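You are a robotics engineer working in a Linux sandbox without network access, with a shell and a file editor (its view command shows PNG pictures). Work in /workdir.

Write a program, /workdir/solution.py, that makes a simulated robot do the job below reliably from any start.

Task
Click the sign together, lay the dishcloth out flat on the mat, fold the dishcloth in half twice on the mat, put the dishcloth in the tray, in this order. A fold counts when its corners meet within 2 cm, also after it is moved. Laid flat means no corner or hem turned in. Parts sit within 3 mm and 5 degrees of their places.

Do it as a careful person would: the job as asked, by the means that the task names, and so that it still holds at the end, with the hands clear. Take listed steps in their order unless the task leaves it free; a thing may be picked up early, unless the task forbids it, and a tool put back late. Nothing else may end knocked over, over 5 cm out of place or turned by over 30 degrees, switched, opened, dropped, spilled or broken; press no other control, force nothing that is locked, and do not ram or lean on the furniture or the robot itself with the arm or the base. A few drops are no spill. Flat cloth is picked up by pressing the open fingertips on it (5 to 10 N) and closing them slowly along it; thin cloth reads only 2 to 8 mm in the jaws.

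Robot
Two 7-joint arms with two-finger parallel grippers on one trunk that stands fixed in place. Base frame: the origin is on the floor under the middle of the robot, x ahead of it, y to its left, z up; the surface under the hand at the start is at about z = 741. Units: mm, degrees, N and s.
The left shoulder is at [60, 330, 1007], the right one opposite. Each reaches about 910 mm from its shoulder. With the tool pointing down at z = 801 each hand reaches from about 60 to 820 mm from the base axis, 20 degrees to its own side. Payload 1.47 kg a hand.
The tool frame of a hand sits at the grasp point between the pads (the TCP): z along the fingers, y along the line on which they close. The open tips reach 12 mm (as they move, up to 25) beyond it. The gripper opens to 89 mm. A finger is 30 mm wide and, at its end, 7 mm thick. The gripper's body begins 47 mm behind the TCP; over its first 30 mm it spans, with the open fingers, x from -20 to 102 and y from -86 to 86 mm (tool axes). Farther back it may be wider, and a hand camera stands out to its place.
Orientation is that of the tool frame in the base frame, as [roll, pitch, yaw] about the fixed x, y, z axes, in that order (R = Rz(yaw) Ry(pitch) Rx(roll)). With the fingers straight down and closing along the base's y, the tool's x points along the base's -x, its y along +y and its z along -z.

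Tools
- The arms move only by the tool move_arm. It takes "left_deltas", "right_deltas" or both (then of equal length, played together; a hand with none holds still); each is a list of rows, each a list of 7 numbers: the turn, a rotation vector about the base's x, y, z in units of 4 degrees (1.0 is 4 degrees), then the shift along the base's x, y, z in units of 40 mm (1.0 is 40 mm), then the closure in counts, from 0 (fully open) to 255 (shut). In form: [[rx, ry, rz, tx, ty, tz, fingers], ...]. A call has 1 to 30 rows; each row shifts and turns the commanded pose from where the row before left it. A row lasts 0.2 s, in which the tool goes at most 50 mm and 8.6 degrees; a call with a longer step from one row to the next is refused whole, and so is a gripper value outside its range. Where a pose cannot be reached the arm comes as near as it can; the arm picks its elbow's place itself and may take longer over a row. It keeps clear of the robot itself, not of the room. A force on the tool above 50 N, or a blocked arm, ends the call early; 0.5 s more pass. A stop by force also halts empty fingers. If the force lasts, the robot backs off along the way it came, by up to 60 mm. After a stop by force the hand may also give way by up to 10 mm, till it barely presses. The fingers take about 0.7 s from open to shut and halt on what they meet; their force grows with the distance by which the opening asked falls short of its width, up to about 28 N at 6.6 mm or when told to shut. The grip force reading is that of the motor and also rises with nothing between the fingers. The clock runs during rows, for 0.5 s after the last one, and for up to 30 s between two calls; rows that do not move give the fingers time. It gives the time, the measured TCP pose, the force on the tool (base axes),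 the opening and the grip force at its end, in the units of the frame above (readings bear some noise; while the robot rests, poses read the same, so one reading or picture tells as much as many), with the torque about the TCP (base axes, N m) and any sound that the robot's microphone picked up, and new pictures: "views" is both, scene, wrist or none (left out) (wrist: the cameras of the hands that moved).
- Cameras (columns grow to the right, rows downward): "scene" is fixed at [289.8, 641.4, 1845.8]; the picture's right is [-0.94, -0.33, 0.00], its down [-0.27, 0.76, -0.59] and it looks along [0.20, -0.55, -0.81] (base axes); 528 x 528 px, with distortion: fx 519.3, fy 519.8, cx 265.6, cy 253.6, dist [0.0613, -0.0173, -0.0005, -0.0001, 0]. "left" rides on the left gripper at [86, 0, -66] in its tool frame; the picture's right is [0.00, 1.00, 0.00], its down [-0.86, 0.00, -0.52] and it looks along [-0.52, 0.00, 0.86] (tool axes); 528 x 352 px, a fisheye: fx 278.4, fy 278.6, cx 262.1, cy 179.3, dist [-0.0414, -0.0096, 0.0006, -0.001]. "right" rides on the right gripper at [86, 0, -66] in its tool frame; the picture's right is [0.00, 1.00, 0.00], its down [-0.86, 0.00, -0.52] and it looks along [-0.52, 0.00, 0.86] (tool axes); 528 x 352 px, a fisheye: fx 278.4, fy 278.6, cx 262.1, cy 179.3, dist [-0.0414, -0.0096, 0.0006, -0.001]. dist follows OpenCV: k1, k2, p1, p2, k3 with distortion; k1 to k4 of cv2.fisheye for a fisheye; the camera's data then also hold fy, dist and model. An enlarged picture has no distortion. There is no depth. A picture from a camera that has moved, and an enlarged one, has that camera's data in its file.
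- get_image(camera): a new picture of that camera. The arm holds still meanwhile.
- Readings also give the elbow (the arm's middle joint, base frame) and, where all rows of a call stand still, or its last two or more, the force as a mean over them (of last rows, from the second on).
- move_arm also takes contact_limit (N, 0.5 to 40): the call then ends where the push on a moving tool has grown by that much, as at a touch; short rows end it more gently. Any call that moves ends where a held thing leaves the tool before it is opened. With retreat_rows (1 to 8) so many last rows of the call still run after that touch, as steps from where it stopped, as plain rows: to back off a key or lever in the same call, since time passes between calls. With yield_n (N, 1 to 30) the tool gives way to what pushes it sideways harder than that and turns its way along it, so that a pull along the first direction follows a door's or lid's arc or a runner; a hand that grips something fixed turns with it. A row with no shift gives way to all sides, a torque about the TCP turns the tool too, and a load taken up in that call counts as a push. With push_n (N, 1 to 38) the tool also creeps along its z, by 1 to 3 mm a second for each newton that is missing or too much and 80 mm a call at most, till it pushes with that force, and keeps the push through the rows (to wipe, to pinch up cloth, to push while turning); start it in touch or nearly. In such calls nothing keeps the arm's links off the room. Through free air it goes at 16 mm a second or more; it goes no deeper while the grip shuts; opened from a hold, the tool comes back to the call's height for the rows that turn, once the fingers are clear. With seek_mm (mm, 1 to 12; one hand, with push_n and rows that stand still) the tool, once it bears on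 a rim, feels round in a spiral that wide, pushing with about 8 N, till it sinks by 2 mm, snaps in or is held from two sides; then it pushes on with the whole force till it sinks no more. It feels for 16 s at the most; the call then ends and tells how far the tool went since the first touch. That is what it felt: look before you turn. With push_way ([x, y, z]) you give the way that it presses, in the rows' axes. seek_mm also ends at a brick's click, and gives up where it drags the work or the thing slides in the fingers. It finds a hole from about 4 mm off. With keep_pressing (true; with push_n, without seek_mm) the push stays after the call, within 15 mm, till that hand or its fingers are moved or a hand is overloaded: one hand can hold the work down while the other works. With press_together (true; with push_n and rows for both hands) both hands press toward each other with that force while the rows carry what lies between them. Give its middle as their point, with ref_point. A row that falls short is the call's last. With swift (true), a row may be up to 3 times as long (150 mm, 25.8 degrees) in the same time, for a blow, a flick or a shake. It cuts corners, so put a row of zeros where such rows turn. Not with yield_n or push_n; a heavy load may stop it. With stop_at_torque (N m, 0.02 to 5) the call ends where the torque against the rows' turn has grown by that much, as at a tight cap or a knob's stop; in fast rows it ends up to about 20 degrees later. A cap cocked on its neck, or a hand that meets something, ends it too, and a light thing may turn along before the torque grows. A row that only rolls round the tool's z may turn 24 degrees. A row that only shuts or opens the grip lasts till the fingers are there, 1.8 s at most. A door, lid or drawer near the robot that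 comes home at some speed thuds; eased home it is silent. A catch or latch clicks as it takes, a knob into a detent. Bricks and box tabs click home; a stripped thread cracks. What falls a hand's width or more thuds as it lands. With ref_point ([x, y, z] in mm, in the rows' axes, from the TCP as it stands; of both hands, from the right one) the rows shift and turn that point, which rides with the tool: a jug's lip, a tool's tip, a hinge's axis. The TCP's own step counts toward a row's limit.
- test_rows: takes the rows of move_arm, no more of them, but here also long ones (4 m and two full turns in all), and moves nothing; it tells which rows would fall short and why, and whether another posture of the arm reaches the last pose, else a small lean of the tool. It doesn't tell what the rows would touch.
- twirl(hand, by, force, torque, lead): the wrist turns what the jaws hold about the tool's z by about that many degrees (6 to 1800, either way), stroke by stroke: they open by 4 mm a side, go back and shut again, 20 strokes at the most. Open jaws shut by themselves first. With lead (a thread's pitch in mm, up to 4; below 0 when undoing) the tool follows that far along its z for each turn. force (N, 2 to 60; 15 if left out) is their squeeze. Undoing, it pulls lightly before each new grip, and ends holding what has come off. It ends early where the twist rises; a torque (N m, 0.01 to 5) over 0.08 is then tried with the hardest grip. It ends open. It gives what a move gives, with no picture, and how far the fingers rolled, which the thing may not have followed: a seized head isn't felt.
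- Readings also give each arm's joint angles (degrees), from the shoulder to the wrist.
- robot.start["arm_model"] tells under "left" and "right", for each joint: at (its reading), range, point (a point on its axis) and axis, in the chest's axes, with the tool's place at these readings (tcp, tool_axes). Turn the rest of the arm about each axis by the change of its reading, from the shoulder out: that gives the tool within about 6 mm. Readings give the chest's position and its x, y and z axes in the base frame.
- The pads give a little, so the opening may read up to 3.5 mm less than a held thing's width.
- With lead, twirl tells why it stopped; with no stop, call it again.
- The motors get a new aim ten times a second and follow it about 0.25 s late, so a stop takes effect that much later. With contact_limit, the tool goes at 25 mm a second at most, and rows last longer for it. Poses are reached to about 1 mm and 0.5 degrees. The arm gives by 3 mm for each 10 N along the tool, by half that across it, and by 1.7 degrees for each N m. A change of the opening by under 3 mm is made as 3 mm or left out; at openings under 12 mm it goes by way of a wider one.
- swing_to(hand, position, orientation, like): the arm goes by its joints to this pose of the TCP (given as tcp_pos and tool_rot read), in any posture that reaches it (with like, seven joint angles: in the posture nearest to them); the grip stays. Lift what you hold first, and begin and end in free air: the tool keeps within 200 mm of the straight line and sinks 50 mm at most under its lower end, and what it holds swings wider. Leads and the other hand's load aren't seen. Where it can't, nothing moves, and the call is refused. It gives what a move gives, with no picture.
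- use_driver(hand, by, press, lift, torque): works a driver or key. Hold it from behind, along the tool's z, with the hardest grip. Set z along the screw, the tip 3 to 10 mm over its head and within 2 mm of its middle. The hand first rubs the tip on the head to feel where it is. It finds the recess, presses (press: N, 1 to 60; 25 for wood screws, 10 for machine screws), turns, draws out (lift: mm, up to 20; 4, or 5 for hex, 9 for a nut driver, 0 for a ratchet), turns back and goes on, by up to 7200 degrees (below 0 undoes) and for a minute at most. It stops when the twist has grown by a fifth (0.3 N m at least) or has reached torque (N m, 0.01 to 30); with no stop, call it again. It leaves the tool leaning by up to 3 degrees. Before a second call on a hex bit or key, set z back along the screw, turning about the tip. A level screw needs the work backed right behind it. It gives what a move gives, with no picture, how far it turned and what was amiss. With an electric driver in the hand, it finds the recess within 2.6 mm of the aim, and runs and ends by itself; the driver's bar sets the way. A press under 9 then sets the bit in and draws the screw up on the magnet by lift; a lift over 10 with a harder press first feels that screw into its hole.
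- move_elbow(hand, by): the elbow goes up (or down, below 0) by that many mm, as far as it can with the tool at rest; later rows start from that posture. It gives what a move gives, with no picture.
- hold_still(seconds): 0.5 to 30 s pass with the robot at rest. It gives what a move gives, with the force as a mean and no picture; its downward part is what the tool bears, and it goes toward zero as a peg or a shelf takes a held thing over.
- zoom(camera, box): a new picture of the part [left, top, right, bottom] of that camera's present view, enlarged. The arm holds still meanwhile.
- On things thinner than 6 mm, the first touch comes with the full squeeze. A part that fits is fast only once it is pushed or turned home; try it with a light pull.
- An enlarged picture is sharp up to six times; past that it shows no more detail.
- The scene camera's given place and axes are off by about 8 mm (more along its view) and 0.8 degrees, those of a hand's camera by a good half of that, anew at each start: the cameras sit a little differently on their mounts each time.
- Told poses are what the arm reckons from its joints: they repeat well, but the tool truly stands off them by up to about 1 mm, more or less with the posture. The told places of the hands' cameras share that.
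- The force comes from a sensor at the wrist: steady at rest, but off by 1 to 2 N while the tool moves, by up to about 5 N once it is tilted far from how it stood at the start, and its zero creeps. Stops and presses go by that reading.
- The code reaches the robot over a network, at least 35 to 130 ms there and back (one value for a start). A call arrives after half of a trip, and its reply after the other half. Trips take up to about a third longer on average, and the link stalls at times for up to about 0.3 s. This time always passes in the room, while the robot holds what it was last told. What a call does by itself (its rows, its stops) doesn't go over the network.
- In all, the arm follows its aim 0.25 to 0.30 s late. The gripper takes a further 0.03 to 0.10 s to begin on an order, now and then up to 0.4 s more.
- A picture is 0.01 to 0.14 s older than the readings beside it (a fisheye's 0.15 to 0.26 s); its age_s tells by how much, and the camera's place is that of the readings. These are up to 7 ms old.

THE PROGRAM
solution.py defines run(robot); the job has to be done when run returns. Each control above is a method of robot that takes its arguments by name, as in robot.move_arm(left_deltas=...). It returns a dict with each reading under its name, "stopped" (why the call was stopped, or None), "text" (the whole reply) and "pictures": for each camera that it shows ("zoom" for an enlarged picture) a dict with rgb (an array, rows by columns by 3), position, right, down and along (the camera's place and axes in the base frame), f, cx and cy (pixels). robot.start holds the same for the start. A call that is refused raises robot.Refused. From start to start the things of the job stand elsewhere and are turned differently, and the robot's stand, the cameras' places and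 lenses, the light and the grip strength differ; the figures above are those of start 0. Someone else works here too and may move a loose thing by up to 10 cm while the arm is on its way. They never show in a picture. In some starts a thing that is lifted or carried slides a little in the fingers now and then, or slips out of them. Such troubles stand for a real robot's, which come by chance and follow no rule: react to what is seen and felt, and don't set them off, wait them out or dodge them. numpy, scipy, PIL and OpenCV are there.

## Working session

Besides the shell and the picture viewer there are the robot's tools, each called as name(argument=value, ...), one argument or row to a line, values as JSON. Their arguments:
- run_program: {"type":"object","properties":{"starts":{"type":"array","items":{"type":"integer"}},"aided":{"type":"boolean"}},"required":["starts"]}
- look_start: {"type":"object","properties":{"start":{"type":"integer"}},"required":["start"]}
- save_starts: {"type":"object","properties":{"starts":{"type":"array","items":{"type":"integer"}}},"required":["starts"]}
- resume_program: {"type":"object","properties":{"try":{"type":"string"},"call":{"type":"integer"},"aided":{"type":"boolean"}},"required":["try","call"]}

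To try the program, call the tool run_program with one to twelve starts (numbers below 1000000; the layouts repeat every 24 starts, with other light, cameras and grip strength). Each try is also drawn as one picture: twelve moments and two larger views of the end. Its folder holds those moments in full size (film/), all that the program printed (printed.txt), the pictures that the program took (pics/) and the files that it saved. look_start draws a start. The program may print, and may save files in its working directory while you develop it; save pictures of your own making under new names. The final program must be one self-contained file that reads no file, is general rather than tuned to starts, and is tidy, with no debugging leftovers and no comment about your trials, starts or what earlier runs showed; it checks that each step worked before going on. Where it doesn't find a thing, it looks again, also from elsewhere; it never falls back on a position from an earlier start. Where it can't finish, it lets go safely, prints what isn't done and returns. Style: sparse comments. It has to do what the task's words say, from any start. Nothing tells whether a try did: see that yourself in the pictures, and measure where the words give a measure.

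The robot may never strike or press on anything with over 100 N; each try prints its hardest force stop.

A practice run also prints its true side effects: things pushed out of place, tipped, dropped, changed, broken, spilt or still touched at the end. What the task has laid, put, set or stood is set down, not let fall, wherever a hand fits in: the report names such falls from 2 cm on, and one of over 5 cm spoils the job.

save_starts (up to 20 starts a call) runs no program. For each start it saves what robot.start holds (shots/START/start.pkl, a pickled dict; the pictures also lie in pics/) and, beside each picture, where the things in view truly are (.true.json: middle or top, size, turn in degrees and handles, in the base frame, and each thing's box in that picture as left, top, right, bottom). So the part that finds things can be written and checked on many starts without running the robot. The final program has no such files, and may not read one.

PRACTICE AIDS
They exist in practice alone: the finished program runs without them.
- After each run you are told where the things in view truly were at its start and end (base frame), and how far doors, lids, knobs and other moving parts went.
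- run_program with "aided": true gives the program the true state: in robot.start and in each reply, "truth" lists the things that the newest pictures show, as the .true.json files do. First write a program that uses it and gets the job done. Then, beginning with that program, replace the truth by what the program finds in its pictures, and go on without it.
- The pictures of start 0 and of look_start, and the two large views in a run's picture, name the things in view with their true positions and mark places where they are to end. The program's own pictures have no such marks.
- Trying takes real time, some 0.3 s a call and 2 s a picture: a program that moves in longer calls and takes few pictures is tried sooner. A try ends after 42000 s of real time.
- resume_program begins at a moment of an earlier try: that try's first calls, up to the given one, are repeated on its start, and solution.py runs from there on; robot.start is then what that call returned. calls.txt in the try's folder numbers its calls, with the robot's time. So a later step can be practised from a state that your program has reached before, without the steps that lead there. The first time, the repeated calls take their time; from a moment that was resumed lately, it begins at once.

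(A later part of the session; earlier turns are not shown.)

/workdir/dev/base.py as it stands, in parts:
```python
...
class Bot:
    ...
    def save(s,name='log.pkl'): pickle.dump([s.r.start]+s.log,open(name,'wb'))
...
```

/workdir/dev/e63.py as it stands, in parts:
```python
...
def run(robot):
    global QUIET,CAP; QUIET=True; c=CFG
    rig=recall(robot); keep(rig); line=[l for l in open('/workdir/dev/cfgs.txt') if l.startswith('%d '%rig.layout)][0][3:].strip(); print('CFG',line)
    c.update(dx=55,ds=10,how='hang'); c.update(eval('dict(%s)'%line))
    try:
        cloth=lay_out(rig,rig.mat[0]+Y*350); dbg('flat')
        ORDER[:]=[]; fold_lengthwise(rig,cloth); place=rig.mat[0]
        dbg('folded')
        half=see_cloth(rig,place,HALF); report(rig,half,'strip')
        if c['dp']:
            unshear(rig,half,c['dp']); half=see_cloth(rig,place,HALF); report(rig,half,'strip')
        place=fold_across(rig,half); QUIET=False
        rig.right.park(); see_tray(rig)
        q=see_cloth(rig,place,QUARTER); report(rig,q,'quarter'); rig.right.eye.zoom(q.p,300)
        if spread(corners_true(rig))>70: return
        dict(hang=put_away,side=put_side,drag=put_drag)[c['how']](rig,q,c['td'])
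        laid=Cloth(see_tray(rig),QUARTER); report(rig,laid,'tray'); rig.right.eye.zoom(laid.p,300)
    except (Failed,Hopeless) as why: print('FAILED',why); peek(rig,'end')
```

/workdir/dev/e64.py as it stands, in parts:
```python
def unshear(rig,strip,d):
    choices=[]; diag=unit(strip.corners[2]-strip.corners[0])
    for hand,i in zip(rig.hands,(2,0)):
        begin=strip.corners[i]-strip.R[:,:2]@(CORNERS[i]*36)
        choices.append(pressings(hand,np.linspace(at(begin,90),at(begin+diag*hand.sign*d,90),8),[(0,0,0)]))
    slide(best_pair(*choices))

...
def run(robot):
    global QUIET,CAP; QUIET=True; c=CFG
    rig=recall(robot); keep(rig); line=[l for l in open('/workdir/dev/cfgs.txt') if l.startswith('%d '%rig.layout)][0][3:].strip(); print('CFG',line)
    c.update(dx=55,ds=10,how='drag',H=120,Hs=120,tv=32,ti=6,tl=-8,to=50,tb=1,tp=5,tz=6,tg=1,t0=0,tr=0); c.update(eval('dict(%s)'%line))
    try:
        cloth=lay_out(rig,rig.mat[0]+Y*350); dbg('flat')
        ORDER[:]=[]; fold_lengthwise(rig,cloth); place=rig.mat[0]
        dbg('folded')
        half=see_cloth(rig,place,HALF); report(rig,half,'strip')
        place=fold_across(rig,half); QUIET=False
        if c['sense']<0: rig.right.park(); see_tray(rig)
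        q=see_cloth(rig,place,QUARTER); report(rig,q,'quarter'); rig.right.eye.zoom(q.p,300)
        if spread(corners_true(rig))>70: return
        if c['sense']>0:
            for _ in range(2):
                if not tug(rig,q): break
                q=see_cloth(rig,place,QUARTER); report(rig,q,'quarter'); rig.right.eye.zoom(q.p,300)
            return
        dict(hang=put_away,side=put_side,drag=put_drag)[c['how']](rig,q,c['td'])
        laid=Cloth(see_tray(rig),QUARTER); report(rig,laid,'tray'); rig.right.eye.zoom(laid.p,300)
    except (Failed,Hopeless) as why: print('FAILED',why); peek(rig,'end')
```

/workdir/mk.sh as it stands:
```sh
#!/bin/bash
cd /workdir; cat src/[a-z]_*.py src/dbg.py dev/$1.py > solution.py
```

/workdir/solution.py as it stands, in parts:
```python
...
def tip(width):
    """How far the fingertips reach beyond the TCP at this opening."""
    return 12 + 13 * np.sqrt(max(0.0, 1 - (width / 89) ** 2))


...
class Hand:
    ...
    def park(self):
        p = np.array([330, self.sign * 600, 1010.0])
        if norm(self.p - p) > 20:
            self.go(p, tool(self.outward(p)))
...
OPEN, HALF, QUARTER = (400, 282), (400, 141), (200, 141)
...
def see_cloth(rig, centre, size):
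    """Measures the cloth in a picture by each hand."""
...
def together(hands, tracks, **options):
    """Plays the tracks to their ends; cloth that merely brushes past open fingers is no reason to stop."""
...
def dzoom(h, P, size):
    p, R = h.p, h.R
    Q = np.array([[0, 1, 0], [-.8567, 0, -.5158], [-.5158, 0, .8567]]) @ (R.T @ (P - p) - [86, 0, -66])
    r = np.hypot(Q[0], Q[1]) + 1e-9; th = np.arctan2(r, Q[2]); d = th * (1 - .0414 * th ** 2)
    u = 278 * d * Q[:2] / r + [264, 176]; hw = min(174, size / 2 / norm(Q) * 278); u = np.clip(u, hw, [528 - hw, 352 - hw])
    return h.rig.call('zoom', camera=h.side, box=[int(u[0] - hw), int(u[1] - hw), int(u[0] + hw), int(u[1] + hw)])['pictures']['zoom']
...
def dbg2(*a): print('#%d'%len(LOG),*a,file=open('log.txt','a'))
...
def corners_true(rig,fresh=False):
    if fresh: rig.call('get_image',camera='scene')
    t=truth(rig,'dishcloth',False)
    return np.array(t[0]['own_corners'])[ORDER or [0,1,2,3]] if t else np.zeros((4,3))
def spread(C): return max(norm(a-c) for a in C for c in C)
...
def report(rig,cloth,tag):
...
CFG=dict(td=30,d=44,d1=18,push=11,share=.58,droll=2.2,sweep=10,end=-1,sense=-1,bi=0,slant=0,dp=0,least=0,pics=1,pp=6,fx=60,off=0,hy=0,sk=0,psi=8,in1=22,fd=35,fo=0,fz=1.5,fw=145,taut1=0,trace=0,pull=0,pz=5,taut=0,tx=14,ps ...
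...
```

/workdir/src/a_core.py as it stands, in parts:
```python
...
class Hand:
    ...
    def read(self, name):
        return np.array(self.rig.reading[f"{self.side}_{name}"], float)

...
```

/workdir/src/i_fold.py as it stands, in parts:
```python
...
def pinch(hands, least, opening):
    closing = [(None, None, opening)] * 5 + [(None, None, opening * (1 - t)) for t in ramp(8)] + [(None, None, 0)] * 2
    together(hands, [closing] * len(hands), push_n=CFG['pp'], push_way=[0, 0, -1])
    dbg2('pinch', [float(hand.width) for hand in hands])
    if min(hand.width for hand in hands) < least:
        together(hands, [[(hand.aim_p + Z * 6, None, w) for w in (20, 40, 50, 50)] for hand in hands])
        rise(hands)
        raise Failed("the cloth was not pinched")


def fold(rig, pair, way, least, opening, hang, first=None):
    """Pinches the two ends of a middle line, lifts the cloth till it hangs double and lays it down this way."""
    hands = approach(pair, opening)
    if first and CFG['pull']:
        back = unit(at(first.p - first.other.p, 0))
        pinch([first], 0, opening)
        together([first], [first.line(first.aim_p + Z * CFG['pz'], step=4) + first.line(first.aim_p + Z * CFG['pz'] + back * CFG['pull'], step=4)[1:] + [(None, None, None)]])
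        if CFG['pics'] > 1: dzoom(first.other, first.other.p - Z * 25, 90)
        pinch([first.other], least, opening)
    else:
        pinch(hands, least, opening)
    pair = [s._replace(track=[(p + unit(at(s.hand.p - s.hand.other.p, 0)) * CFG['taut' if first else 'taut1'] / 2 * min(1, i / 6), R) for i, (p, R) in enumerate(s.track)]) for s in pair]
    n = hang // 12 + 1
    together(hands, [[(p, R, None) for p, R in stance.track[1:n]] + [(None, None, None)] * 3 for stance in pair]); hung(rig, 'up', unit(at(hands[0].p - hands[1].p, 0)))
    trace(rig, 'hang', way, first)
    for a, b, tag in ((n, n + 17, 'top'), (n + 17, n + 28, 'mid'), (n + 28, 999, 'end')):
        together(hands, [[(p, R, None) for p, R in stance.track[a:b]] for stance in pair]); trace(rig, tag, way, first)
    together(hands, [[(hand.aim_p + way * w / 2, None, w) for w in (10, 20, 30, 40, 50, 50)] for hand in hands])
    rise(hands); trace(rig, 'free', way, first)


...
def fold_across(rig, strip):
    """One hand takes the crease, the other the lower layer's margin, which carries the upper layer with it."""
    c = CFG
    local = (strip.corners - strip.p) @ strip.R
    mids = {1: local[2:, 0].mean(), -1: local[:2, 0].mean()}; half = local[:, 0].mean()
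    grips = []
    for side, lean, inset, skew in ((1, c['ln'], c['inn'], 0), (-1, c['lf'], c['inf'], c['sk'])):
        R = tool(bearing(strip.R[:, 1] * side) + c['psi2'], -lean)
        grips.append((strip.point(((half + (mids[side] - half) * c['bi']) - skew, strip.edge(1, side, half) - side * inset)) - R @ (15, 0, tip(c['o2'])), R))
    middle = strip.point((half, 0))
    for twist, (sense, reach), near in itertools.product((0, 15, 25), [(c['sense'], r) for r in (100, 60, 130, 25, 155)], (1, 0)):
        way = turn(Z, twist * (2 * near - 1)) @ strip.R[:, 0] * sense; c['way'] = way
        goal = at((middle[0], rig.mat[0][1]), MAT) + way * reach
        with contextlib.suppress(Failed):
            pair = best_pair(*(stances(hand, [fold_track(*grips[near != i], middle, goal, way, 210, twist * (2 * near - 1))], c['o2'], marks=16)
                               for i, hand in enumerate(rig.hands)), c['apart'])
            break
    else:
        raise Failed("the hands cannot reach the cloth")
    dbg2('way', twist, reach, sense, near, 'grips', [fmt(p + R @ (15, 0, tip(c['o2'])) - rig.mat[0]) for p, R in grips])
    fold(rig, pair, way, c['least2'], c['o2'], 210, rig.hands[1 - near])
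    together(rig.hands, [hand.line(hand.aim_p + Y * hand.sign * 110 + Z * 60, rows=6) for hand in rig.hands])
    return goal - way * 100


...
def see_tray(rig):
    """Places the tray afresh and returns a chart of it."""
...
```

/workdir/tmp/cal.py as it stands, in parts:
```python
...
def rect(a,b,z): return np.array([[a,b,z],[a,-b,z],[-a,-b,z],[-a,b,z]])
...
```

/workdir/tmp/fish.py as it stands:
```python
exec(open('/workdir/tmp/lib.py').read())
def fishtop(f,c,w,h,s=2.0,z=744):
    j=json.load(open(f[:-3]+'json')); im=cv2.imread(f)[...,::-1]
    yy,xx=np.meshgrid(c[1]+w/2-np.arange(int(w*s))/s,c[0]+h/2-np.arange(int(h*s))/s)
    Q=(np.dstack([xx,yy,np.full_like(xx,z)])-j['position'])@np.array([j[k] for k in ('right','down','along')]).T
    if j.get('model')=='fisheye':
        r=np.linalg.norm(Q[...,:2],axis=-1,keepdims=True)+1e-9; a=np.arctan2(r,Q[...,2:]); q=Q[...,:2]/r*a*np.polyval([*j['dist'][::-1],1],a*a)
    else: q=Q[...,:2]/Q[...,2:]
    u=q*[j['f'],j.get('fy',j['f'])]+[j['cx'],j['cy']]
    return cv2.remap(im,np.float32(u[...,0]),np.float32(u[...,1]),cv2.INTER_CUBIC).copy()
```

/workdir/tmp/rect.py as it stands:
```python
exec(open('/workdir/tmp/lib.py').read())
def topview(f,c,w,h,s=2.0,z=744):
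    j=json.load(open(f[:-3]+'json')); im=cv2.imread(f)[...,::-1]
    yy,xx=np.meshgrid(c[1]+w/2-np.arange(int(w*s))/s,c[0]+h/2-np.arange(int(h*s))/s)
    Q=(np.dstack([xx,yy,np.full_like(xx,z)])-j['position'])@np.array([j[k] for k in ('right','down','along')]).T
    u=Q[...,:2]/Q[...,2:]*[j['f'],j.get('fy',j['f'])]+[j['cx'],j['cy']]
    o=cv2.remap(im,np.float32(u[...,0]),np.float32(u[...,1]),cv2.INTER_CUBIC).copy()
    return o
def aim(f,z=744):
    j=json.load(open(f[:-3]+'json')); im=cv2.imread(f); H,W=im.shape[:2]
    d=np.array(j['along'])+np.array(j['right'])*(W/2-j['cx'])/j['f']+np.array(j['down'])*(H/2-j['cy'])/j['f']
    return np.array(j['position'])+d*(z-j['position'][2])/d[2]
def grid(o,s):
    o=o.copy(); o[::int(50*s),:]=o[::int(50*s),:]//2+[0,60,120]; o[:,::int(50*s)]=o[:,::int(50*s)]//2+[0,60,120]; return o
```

```bash
cd /workdir; for r in runs/119_start*; do echo -n "${r#runs/} "; grep -h "pinch \[\| up \|quarter m\|grips" $r/log.txt | tail -n +2 | head -4 | cut -d' ' -f2- | sed 's/quarter m[^[]*//' | tr '\n' '|'; echo; done
cat > tmp/t.py <<'E'
exec(open('/workdir/tmp/fish.py').read()); exec(open('/workdir/tmp/rect.py').read())
ims=[]
for r in '119_start73 119_start77 119_start82 119_start79 119_start80 119_start75 119_start78 118_start75'.split():
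    L=sorted(glob.glob('/workdir/runs/%s/pics/*_zoom.png'%r))
    log=open('/workdir/runs/%s/log.txt'%r).read(); f=L[0]
    o=fishtop(f,aim(f),290,250,2); o=np.uint8(255*(o/255)**.8).copy(); cv2.putText(o,r+' '+[l for l in log.split('\n') if 'quarter m' in l][0].split()[-3],(5,22),0,.6,(255,0,255),2); ims.append(o)
save('a.png',ims,4,2000)
E
rm -f tmp/a.png; python3 tmp/t.py
```

```text
119_start72 up [-4,-1] [0,3] [2.4, 2.4]|
119_start73 up [-5,-2] [-4,3] [2.5, 2.5]|way 15 100 1 0 grips ['[-62,7,0]', '[68,2,0]']|pinch [4.3, 2.5]|up [[-10,-1],[-1,1],[-15,-20]] S38 [4.3, 1.9]|
119_start74 up [-3,-2] [0,5] [2.3, 2.3]|
119_start75 up [-2,-1] [-2,4] [2.3, 2.3]|way 15 25 -1 1 grips ['[-65,17,0]', '[65,17,0]']|pinch [6.3, 7.6]|up [[-4,0],[21,3],[10,-10]] S25 [6.3, 5.0]|
119_start77 up [-3,-2] [0,4] [2.4, 2.4]|way 25 100 1 0 grips ['[-64,-4,0]', '[65,-4,0]']|pinch [3.1, 8.2]|up [[-2,2],[-8,1],[-10,-8]] S26 [3.1, 5.4]|
119_start78 up [-3,-1] [0,4] [2.8, 2.4]|way 15 130 -1 1 grips ['[-64,-2,0]', '[65,-2,0]']|pinch [4.1, 4.1]|up [[-2,1],[22,2],[9,-10]] S26 [4.1, 4.1]|
119_start79 up [-4,-2] [7,4] [2.4, 2.4]|way 0 100 -1 0 grips ['[-62,8,0]', '[66,8,0]']|pinch [3.9, 2.7]|up [[-7,-6],[30,0],[22,-7]] S38 [3.9, 2.7]|
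119_start80 up [-3,-1] [0,2] [2.4, 2.4]|way 15 100 -1 1 grips ['[-66,-2,0]', '[65,-2,0]']|pinch [5.6, 6.4]|up [[-10,-4],[-3,0],[5,-12]] S20 [2.8, 6.4]|
119_start82 up [-3,-1] [2,6] [2.4, 2.4]|way 25 100 1 0 grips ['[-64,1,0]', '[66,1,0]']|pinch [6.9, 6.0]|up [[-3,1],[22,0],[6,-11]] S26 [4.5, 6.0]|
```

View /workdir/tmp/a.png

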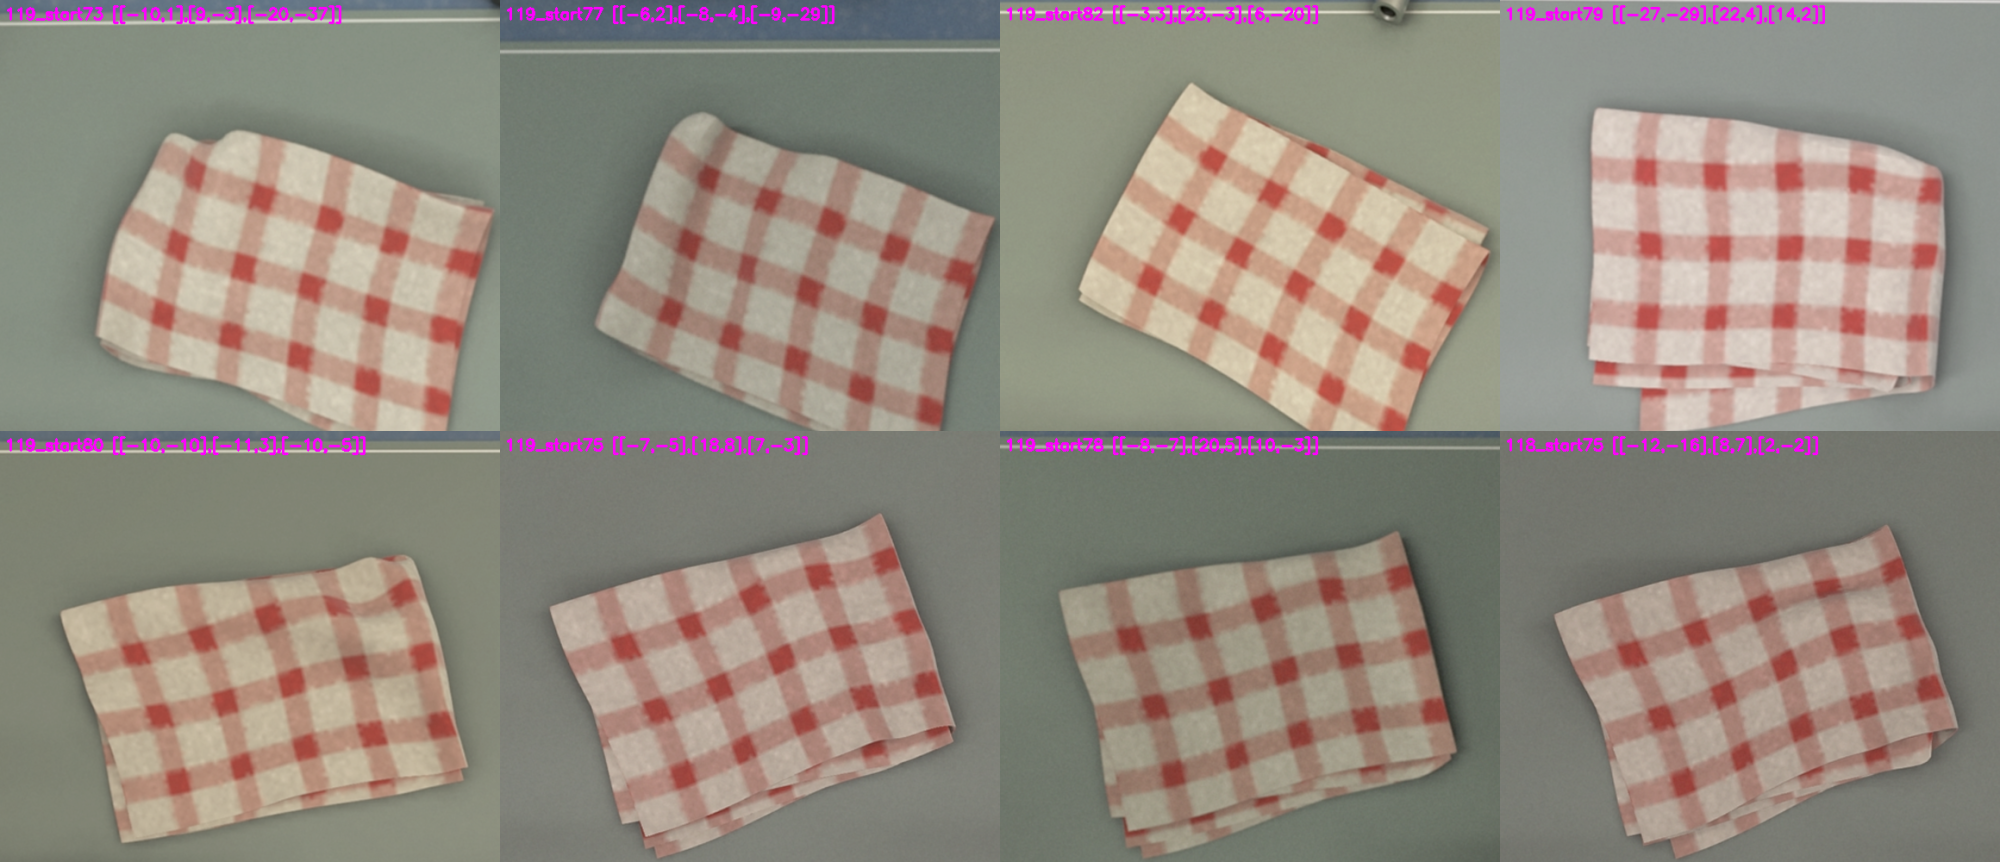

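```bash
cd /workdir; for r in runs/11[2-7]_start*; do x=$(grep -h " lift \| hang \[" $r/log.txt); [ -n "$x" ] && { echo -n "${r#runs/} $(head -1 $r/printed.txt | cut -c5-34) "; grep -h " lift \| hang \[\|quarter m\|tray m" $r/log.txt | cut -d' ' -f2- | sed 's/\(quarter\|tray\) m[^[]*//; s/SPREAD.*//; s/S[0-9]* //' | tr '\n' '|'; echo; }; done | cut -c1-230; grep -h " up " runs/11[89]_start*/log.txt | grep -v S | head -20
```

```text
112_start72 sk=6,hy=3,td=24 [[-10,-9],[22,4],[10,-3]] |lift [[-4,-2],[30,2],[17,-7]] [4.8]|hang [[-2,3],[32,0],[22,-11]] [4.4]|[[-2,-9],[35,8],[25,1]] |
112_start73 sk=4,so=30 [[-8,-5],[22,4],[13,-3]] |lift [[-5,-1],[24,-3],[16,-9]] [4.7]|hang [[-9,0],[15,-11],[7,-18]] [4.3]|[[-8,-13],[22,14],[13,16]] |
112_start74 sk=0,psi2=-12,so=45 [[-9,-5],[22,6],[2,-8]] |lift [[7,1],[26,-5],[2,-15]] [4.8]|hang [[-10,0],[27,-11],[1,-19]] [4.4]|[[-9,-14],[27,7],[5,18]] |
112_start75 sk=4,inf=3,so=30 [[-11,-6],[20,4],[8,-3]] |lift [[-9,-4],[20,-7],[4,-14]] [5.6]|hang [[-12,-2],[10,-14],[-2,-19]] [4.3]|[[-9,-33],[21,2],[14,3]] |
112_start77 sk=4,sy=20 [[-13,-10],[21,4],[9,-3]] |lift [[-8,-2],[32,0],[22,-9]] [4.4]|hang [[-4,5],[30,-2],[19,-14]] [4.1]|[[-10,-7],[29,0],[22,0]] |
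112_start78 sk=4,inf=22,so=-30 [[-16,-22],[-15,8],[-29,0]] |lift [[-5,-17],[3,0],[3,-4]] [3.2]|hang [[-4,-16],[2,-4],[-1,-12]] [3.2]|[[-9,2],[4,1],[1,8]] |
112_start79 sk=0,psi2=12,sy=-20 [[-56,-35],[-33,6],[-70,-12]] |lift [[-130,-60],[9,-7],[-127,-52]] [2.4]|hang [-80,-55] [-207,-15] [2.4]|[[-129,58],[18,82],[-151,18]] |
112_start82 sk=4,inf=22,td=24 [[-12,-17],[1,2],[-2,-3]] |lift [-100,-85] [-61,-61] [9.6]|hang [[-30,-67],[70,0],[49,-66]] [7.5]|[[-62,6],[46,86],[13,91]] |
113_start72 psi=8 [[-203,28],[-31,119],[-206,34]] |lift [[-129,-50],[-22,-3],[-135,-49]] [2.4]|
113_start75 psi=0,so=30 [[-89,170],[82,170],[-85,177]] |lift [52,0] [109,45] [2.0]|hang [[22,12],[5,-20],[70,9]] [2.0]|[[37,51],[-2,-15],[77,11]] |
113_start77 psi=0 [[-135,46],[-7,152],[-146,52]] |lift [66,-58] [99,-53] [2.0]|
113_start78 psi=-8 [[-106,-22],[-39,76],[-98,13]] |lift [[-92,-67],[-41,-3],[-59,-60]] [2.0]|hang [[10,-41],[-60,-11],[-2,-50]] [2.0]|[[1,60],[-85,46],[-38,45]] |
113_start79 psi=8,inf=22 [[-150,14],[21,156],[-146,46]] |lift [[-50,-50],[97,-3],[-49,-47]] [2.1]|hang [[2,-36],[-12,2],[13,-36]] [2.1]|[[44,20],[-17,3],[61,10]] |
113_start80 psi=0,inf=22 [[-129,44],[-37,145],[-148,50]] |lift [[-92,-56],[-37,-2],[-105,-59]] [2.0]|
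114_start73 A=1,inf=8,so=-30 [[-14,-12],[5,2],[-6,-8]] |lift [[-10,-2],[19,5],[21,-2]] [4.3]|hang [[-1,4],[18,1],[8,-17]] [4.0]|[[-2,0],[9,-18],[22,-7]] |
114_start74 A=1,inf=22,so=0 [[-4,-3],[-13,7],[13,5]] |lift [[-7,-3],[1,2],[15,-7]] [3.2]|hang [[-6,4],[-4,-2],[18,-17]] [3.2]|[[13,-6],[-13,16],[-19,-8]] |
114_start80 A=1,inf=35,pull=8,taut=8 [[-19,-14],[-26,12],[-32,-2]] |lift [[-15,-6],[33,40],[14,16]] [3.2]|hang [[-23,-10],[46,37],[16,7]] [3.2]|[[-8,-48],[6,55],[-2,13]] |
114_start82 A=1,inf=35,so=-15 [[-8,-7],[1,1],[-10,-10]] |lift [[-9,-1],[19,2],[-2,-23]] [4.5]|hang [[-1,7],[17,-1],[-8,-31]] [3.6]|[[5,-1],[-11,-11],[18,-16]] |
115_start72 A=1,slant=-6,psi=0 [[-15,-7],[14,3],[3,-8]] |lift [[-11,-8],[46,1],[39,-18]] [3.1]|hang [[-14,-8],[34,3],[28,-24]] [2.7]|[[-43,-43],[37,-15],[43,6]] |
115_start73 A=1,slant=0 [[-7,-5],[13,2],[8,-8]] |lift [[-3,-1],[25,2],[18,-7]] [4.3]|hang [[-3,4],[32,1],[25,-12]] [4.3]|[[9,-4],[-25,-22],[-25,-16]] |
115_start78 A=1,slant=-8 [[-9,-7],[21,8],[9,-1]] |lift [[-5,-1],[32,4],[17,-6]] [6.9]|hang [[-1,4],[33,3],[14,-11]] [6.4]|[[2,5],[17,-29],[7,-14]] |
115_start80 A=1,slant=6 [[-9,-5],[19,5],[6,-6]] |lift [[-5,-2],[26,-1],[16,-9]] [4.8]|hang [[-5,4],[34,0],[26,-10]] [4.4]|[[8,-4],[-36,-18],[-28,-14]] |
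116_start73 A=1,dp=5 [[-9,-8],[13,8],[3,0]] |lift [[-7,-1],[30,4],[13,-8]] [6.8]|hang [[-3,3],[32,3],[20,-12]] [5.9]|[[-4,-5],[30,15],[20,14]] |
116_start78 A=1,dp=18 [[2,-4],[8,5],[-8,-9]] |lift [[-6,-2],[19,3],[3,-10]] [4.1]|hang [[-2,5],[24,3],[4,-14]] [4.1]|[[-1,1],[24,7],[20,16]] |
117_start73 fd=30,fw=145,pics=2 [[-3,-1],[6,7],[-3,-4]] |[[-3,-1],[6,7],[-3,-4]] |lift [[-23,-12],[15,2],[6,-19]] [1.9]|hang [[-24,-45],[62,0],[-3,-60]] [2.5]|[[-42,73],[63,33],[-13,79]] |
117_start74 fd=30,fw=130,pics=2 [[-9,-7],[21,5],[8,-3]] |[[-8,-8],[22,6],[9,-3]] |lift [[-6,1],[26,1],[16,-7]] [4.8]|hang [[-1,6],[28,-1],[17,-13]] [4.4]|[[-4,-11],[28,7],[19,5]] |
117_start77 fd=30,fw=135,fz=4,pics=2 [[-7,-5],[-12,5],[-14,-3]] |[[-7,-5],[-12,5],[-15,-4]] |lift [[-1,-3],[2,2],[13,-4]] [3.1]|hang [[-17,2],[2,2],[4,-13]] [3.1]|[[19,-84],[4,12],[16,0]] |
117_start78 fd=55,fo=60,fw=145,pics=2 [[-11,-10],[19,5],[2,-9]] |[[-13,-10],[19,4],[1,-9]] |lift [[-5,-5],[31,-1],[21,-18]] [3.6]|hang [[-12,-4],[47,-1],[30,-20]] [3.2]|[[-14,-3],[26,61],[15,48]] |
117_start80 fd=60,fw=135,pics=2 [[-7,-6],[23,7],[14,-1]] |[[-9,-6],[22,7],[14,-1]] |lift [[-4,-1],[31,0],[24,-6]] [4.8]|hang [[-9,3],[27,-2],[22,-10]] [4.4]|[[-5,-19],[33,14],[27,11]] |
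117_start82 fd=55,fo=60,fw=130,pics=2 [[-8,-7],[19,6],[6,-2]] |[[-8,-7],[20,5],[7,-1]] |lift [[-7,-2],[24,-1],[14,-7]] [4.8]|hang [[-4,4],[32,-1],[21,-11]] [4.5]|[[-1,-13],[36,8],[26,6]] |
#42 up [-4,-1] [1,3] [2.4, 2.4]
#40 up [-5,-2] [-3,3] [2.5, 2.5]
#44 up [-2,-2] [3,3] [2.3, 2.3]
#45 up [-3,-2] [2,5] [2.3, 2.3]
#42 up [-3,-2] [1,3] [2.4, 2.4]
#42 up [-3,-2] [0,4] [2.4, 2.4]
#44 up [-4,-3] [6,4] [2.4, 2.4]
#66 up [-4,-2] [2,3] [2.4, 2.4]
#41 up [-3,-2] [4,4] [2.4, 2.4]
#42 up [-4,-1] [0,3] [2.4, 2.4]
#40 up [-5,-2] [-4,3] [2.5, 2.5]
#44 up [-3,-2] [0,5] [2.3, 2.3]
#44 up [-2,-1] [-2,4] [2.3, 2.3]
#42 up [-3,-2] [0,4] [2.4, 2.4]
#42 up [-3,-1] [0,4] [2.8, 2.4]
#44 up [-4,-2] [7,4] [2.4, 2.4]
#66 up [-3,-1] [0,2] [2.4, 2.4]
#41 up [-3,-1] [2,6] [2.4, 2.4]
```

```bash
cd /workdir; python3 - <<'E'
s=open('/workdir/src/i_fold.py').read()
s=s.replace("- R @ (15, 0, tip(c['o2'])), R))","- R @ (15 if lean > 0 else -15, 0, tip(c['o2'])), R))")
s=s.replace("""    together(hands, [[(p, R, None) for p, R in stance.track[1:n]] + [(None, None, None)] * 3 for stance in pair]); hung""","""    if first and CFG['pics'] > 1:
        together(hands, [[(p, R, None) for p, R in stance.track[1:3]] + [(None, None, None)] * 3 for stance in pair])
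        for hand in (first.other, first): dzoom(hand, hand.p - Z * 25, 110)
    together(hands, [[(p, R, None) for p, R in stance.track[3 if first and CFG['pics'] > 1 else 1:n]] + [(None, None, None)] * 3 for stance in pair]); hung""")
s=s.replace("    fold(rig, pair, way, c['least2']","    c['near'] = near\n    fold(rig, pair, way, c['least2']")
s=s.replace("dbg2('pinch', [float(hand.width) for hand in hands])","dbg2('pinch', [float(hand.width) for hand in hands][::-1 if CFG.get('near') else 1])")
open('/workdir/src/i_fold.py','w').write(s)
e=open('/workdir/dev/e64.py').read()
e=e.replace("        place=fold_across(rig,half); QUIET=False","""        if c['dp']:
            unshear(rig,half,c['dp']); half=see_cloth(rig,place,HALF); report(rig,half,'strip')
        QUIET=False; place=fold_across(rig,half)""").replace("if c['sense']<0: rig.right.park(); see_tray(rig)","pass").replace("        dict(hang=put_away","        if spread(corners_true(rig))>26: return\n        dict(hang=put_away")
open('/workdir/dev/e65.py','w').write(e)
E
cat > dev/cfgs.txt <<'E'
72 dp=16,ln=0,inn=6,lf=0,inf=6,pics=2
73 dp=16,ln=0,inn=6,lf=0,inf=6,pics=2
74 dp=16,ln=0,inn=6,lf=0,inf=6,pics=2
76 dp=16,ln=0,inn=6,lf=0,inf=6,pics=2
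75 dp=16,ln=22,inn=3,lf=18,inf=3,pics=2
77 dp=16,ln=22,inn=3,lf=18,inf=3,pics=2
78 dp=16,ln=22,inn=3,lf=18,inf=3,pics=2
79 dp=16,ln=22,inn=3,lf=18,inf=3,pics=2
80 dp=16,ln=0,inn=6,lf=18,inf=3,pics=2
81 dp=16,ln=0,inn=6,lf=18,inf=3,pics=2
82 dp=0,ln=0,inn=4,lf=0,inf=6,pics=2
83 dp=0,ln=0,inn=4,lf=0,inf=6,pics=2
E
./mk.sh e65; python3 -c "import ast;ast.parse(open('solution.py').read())"; rm -rf runs/11[1-6]_start*/pics runs/11[1-6]_start*/film; df -h /workdir | tail -1
```

```text
/dev/vda        252G  3.2G   78G   4% /
```

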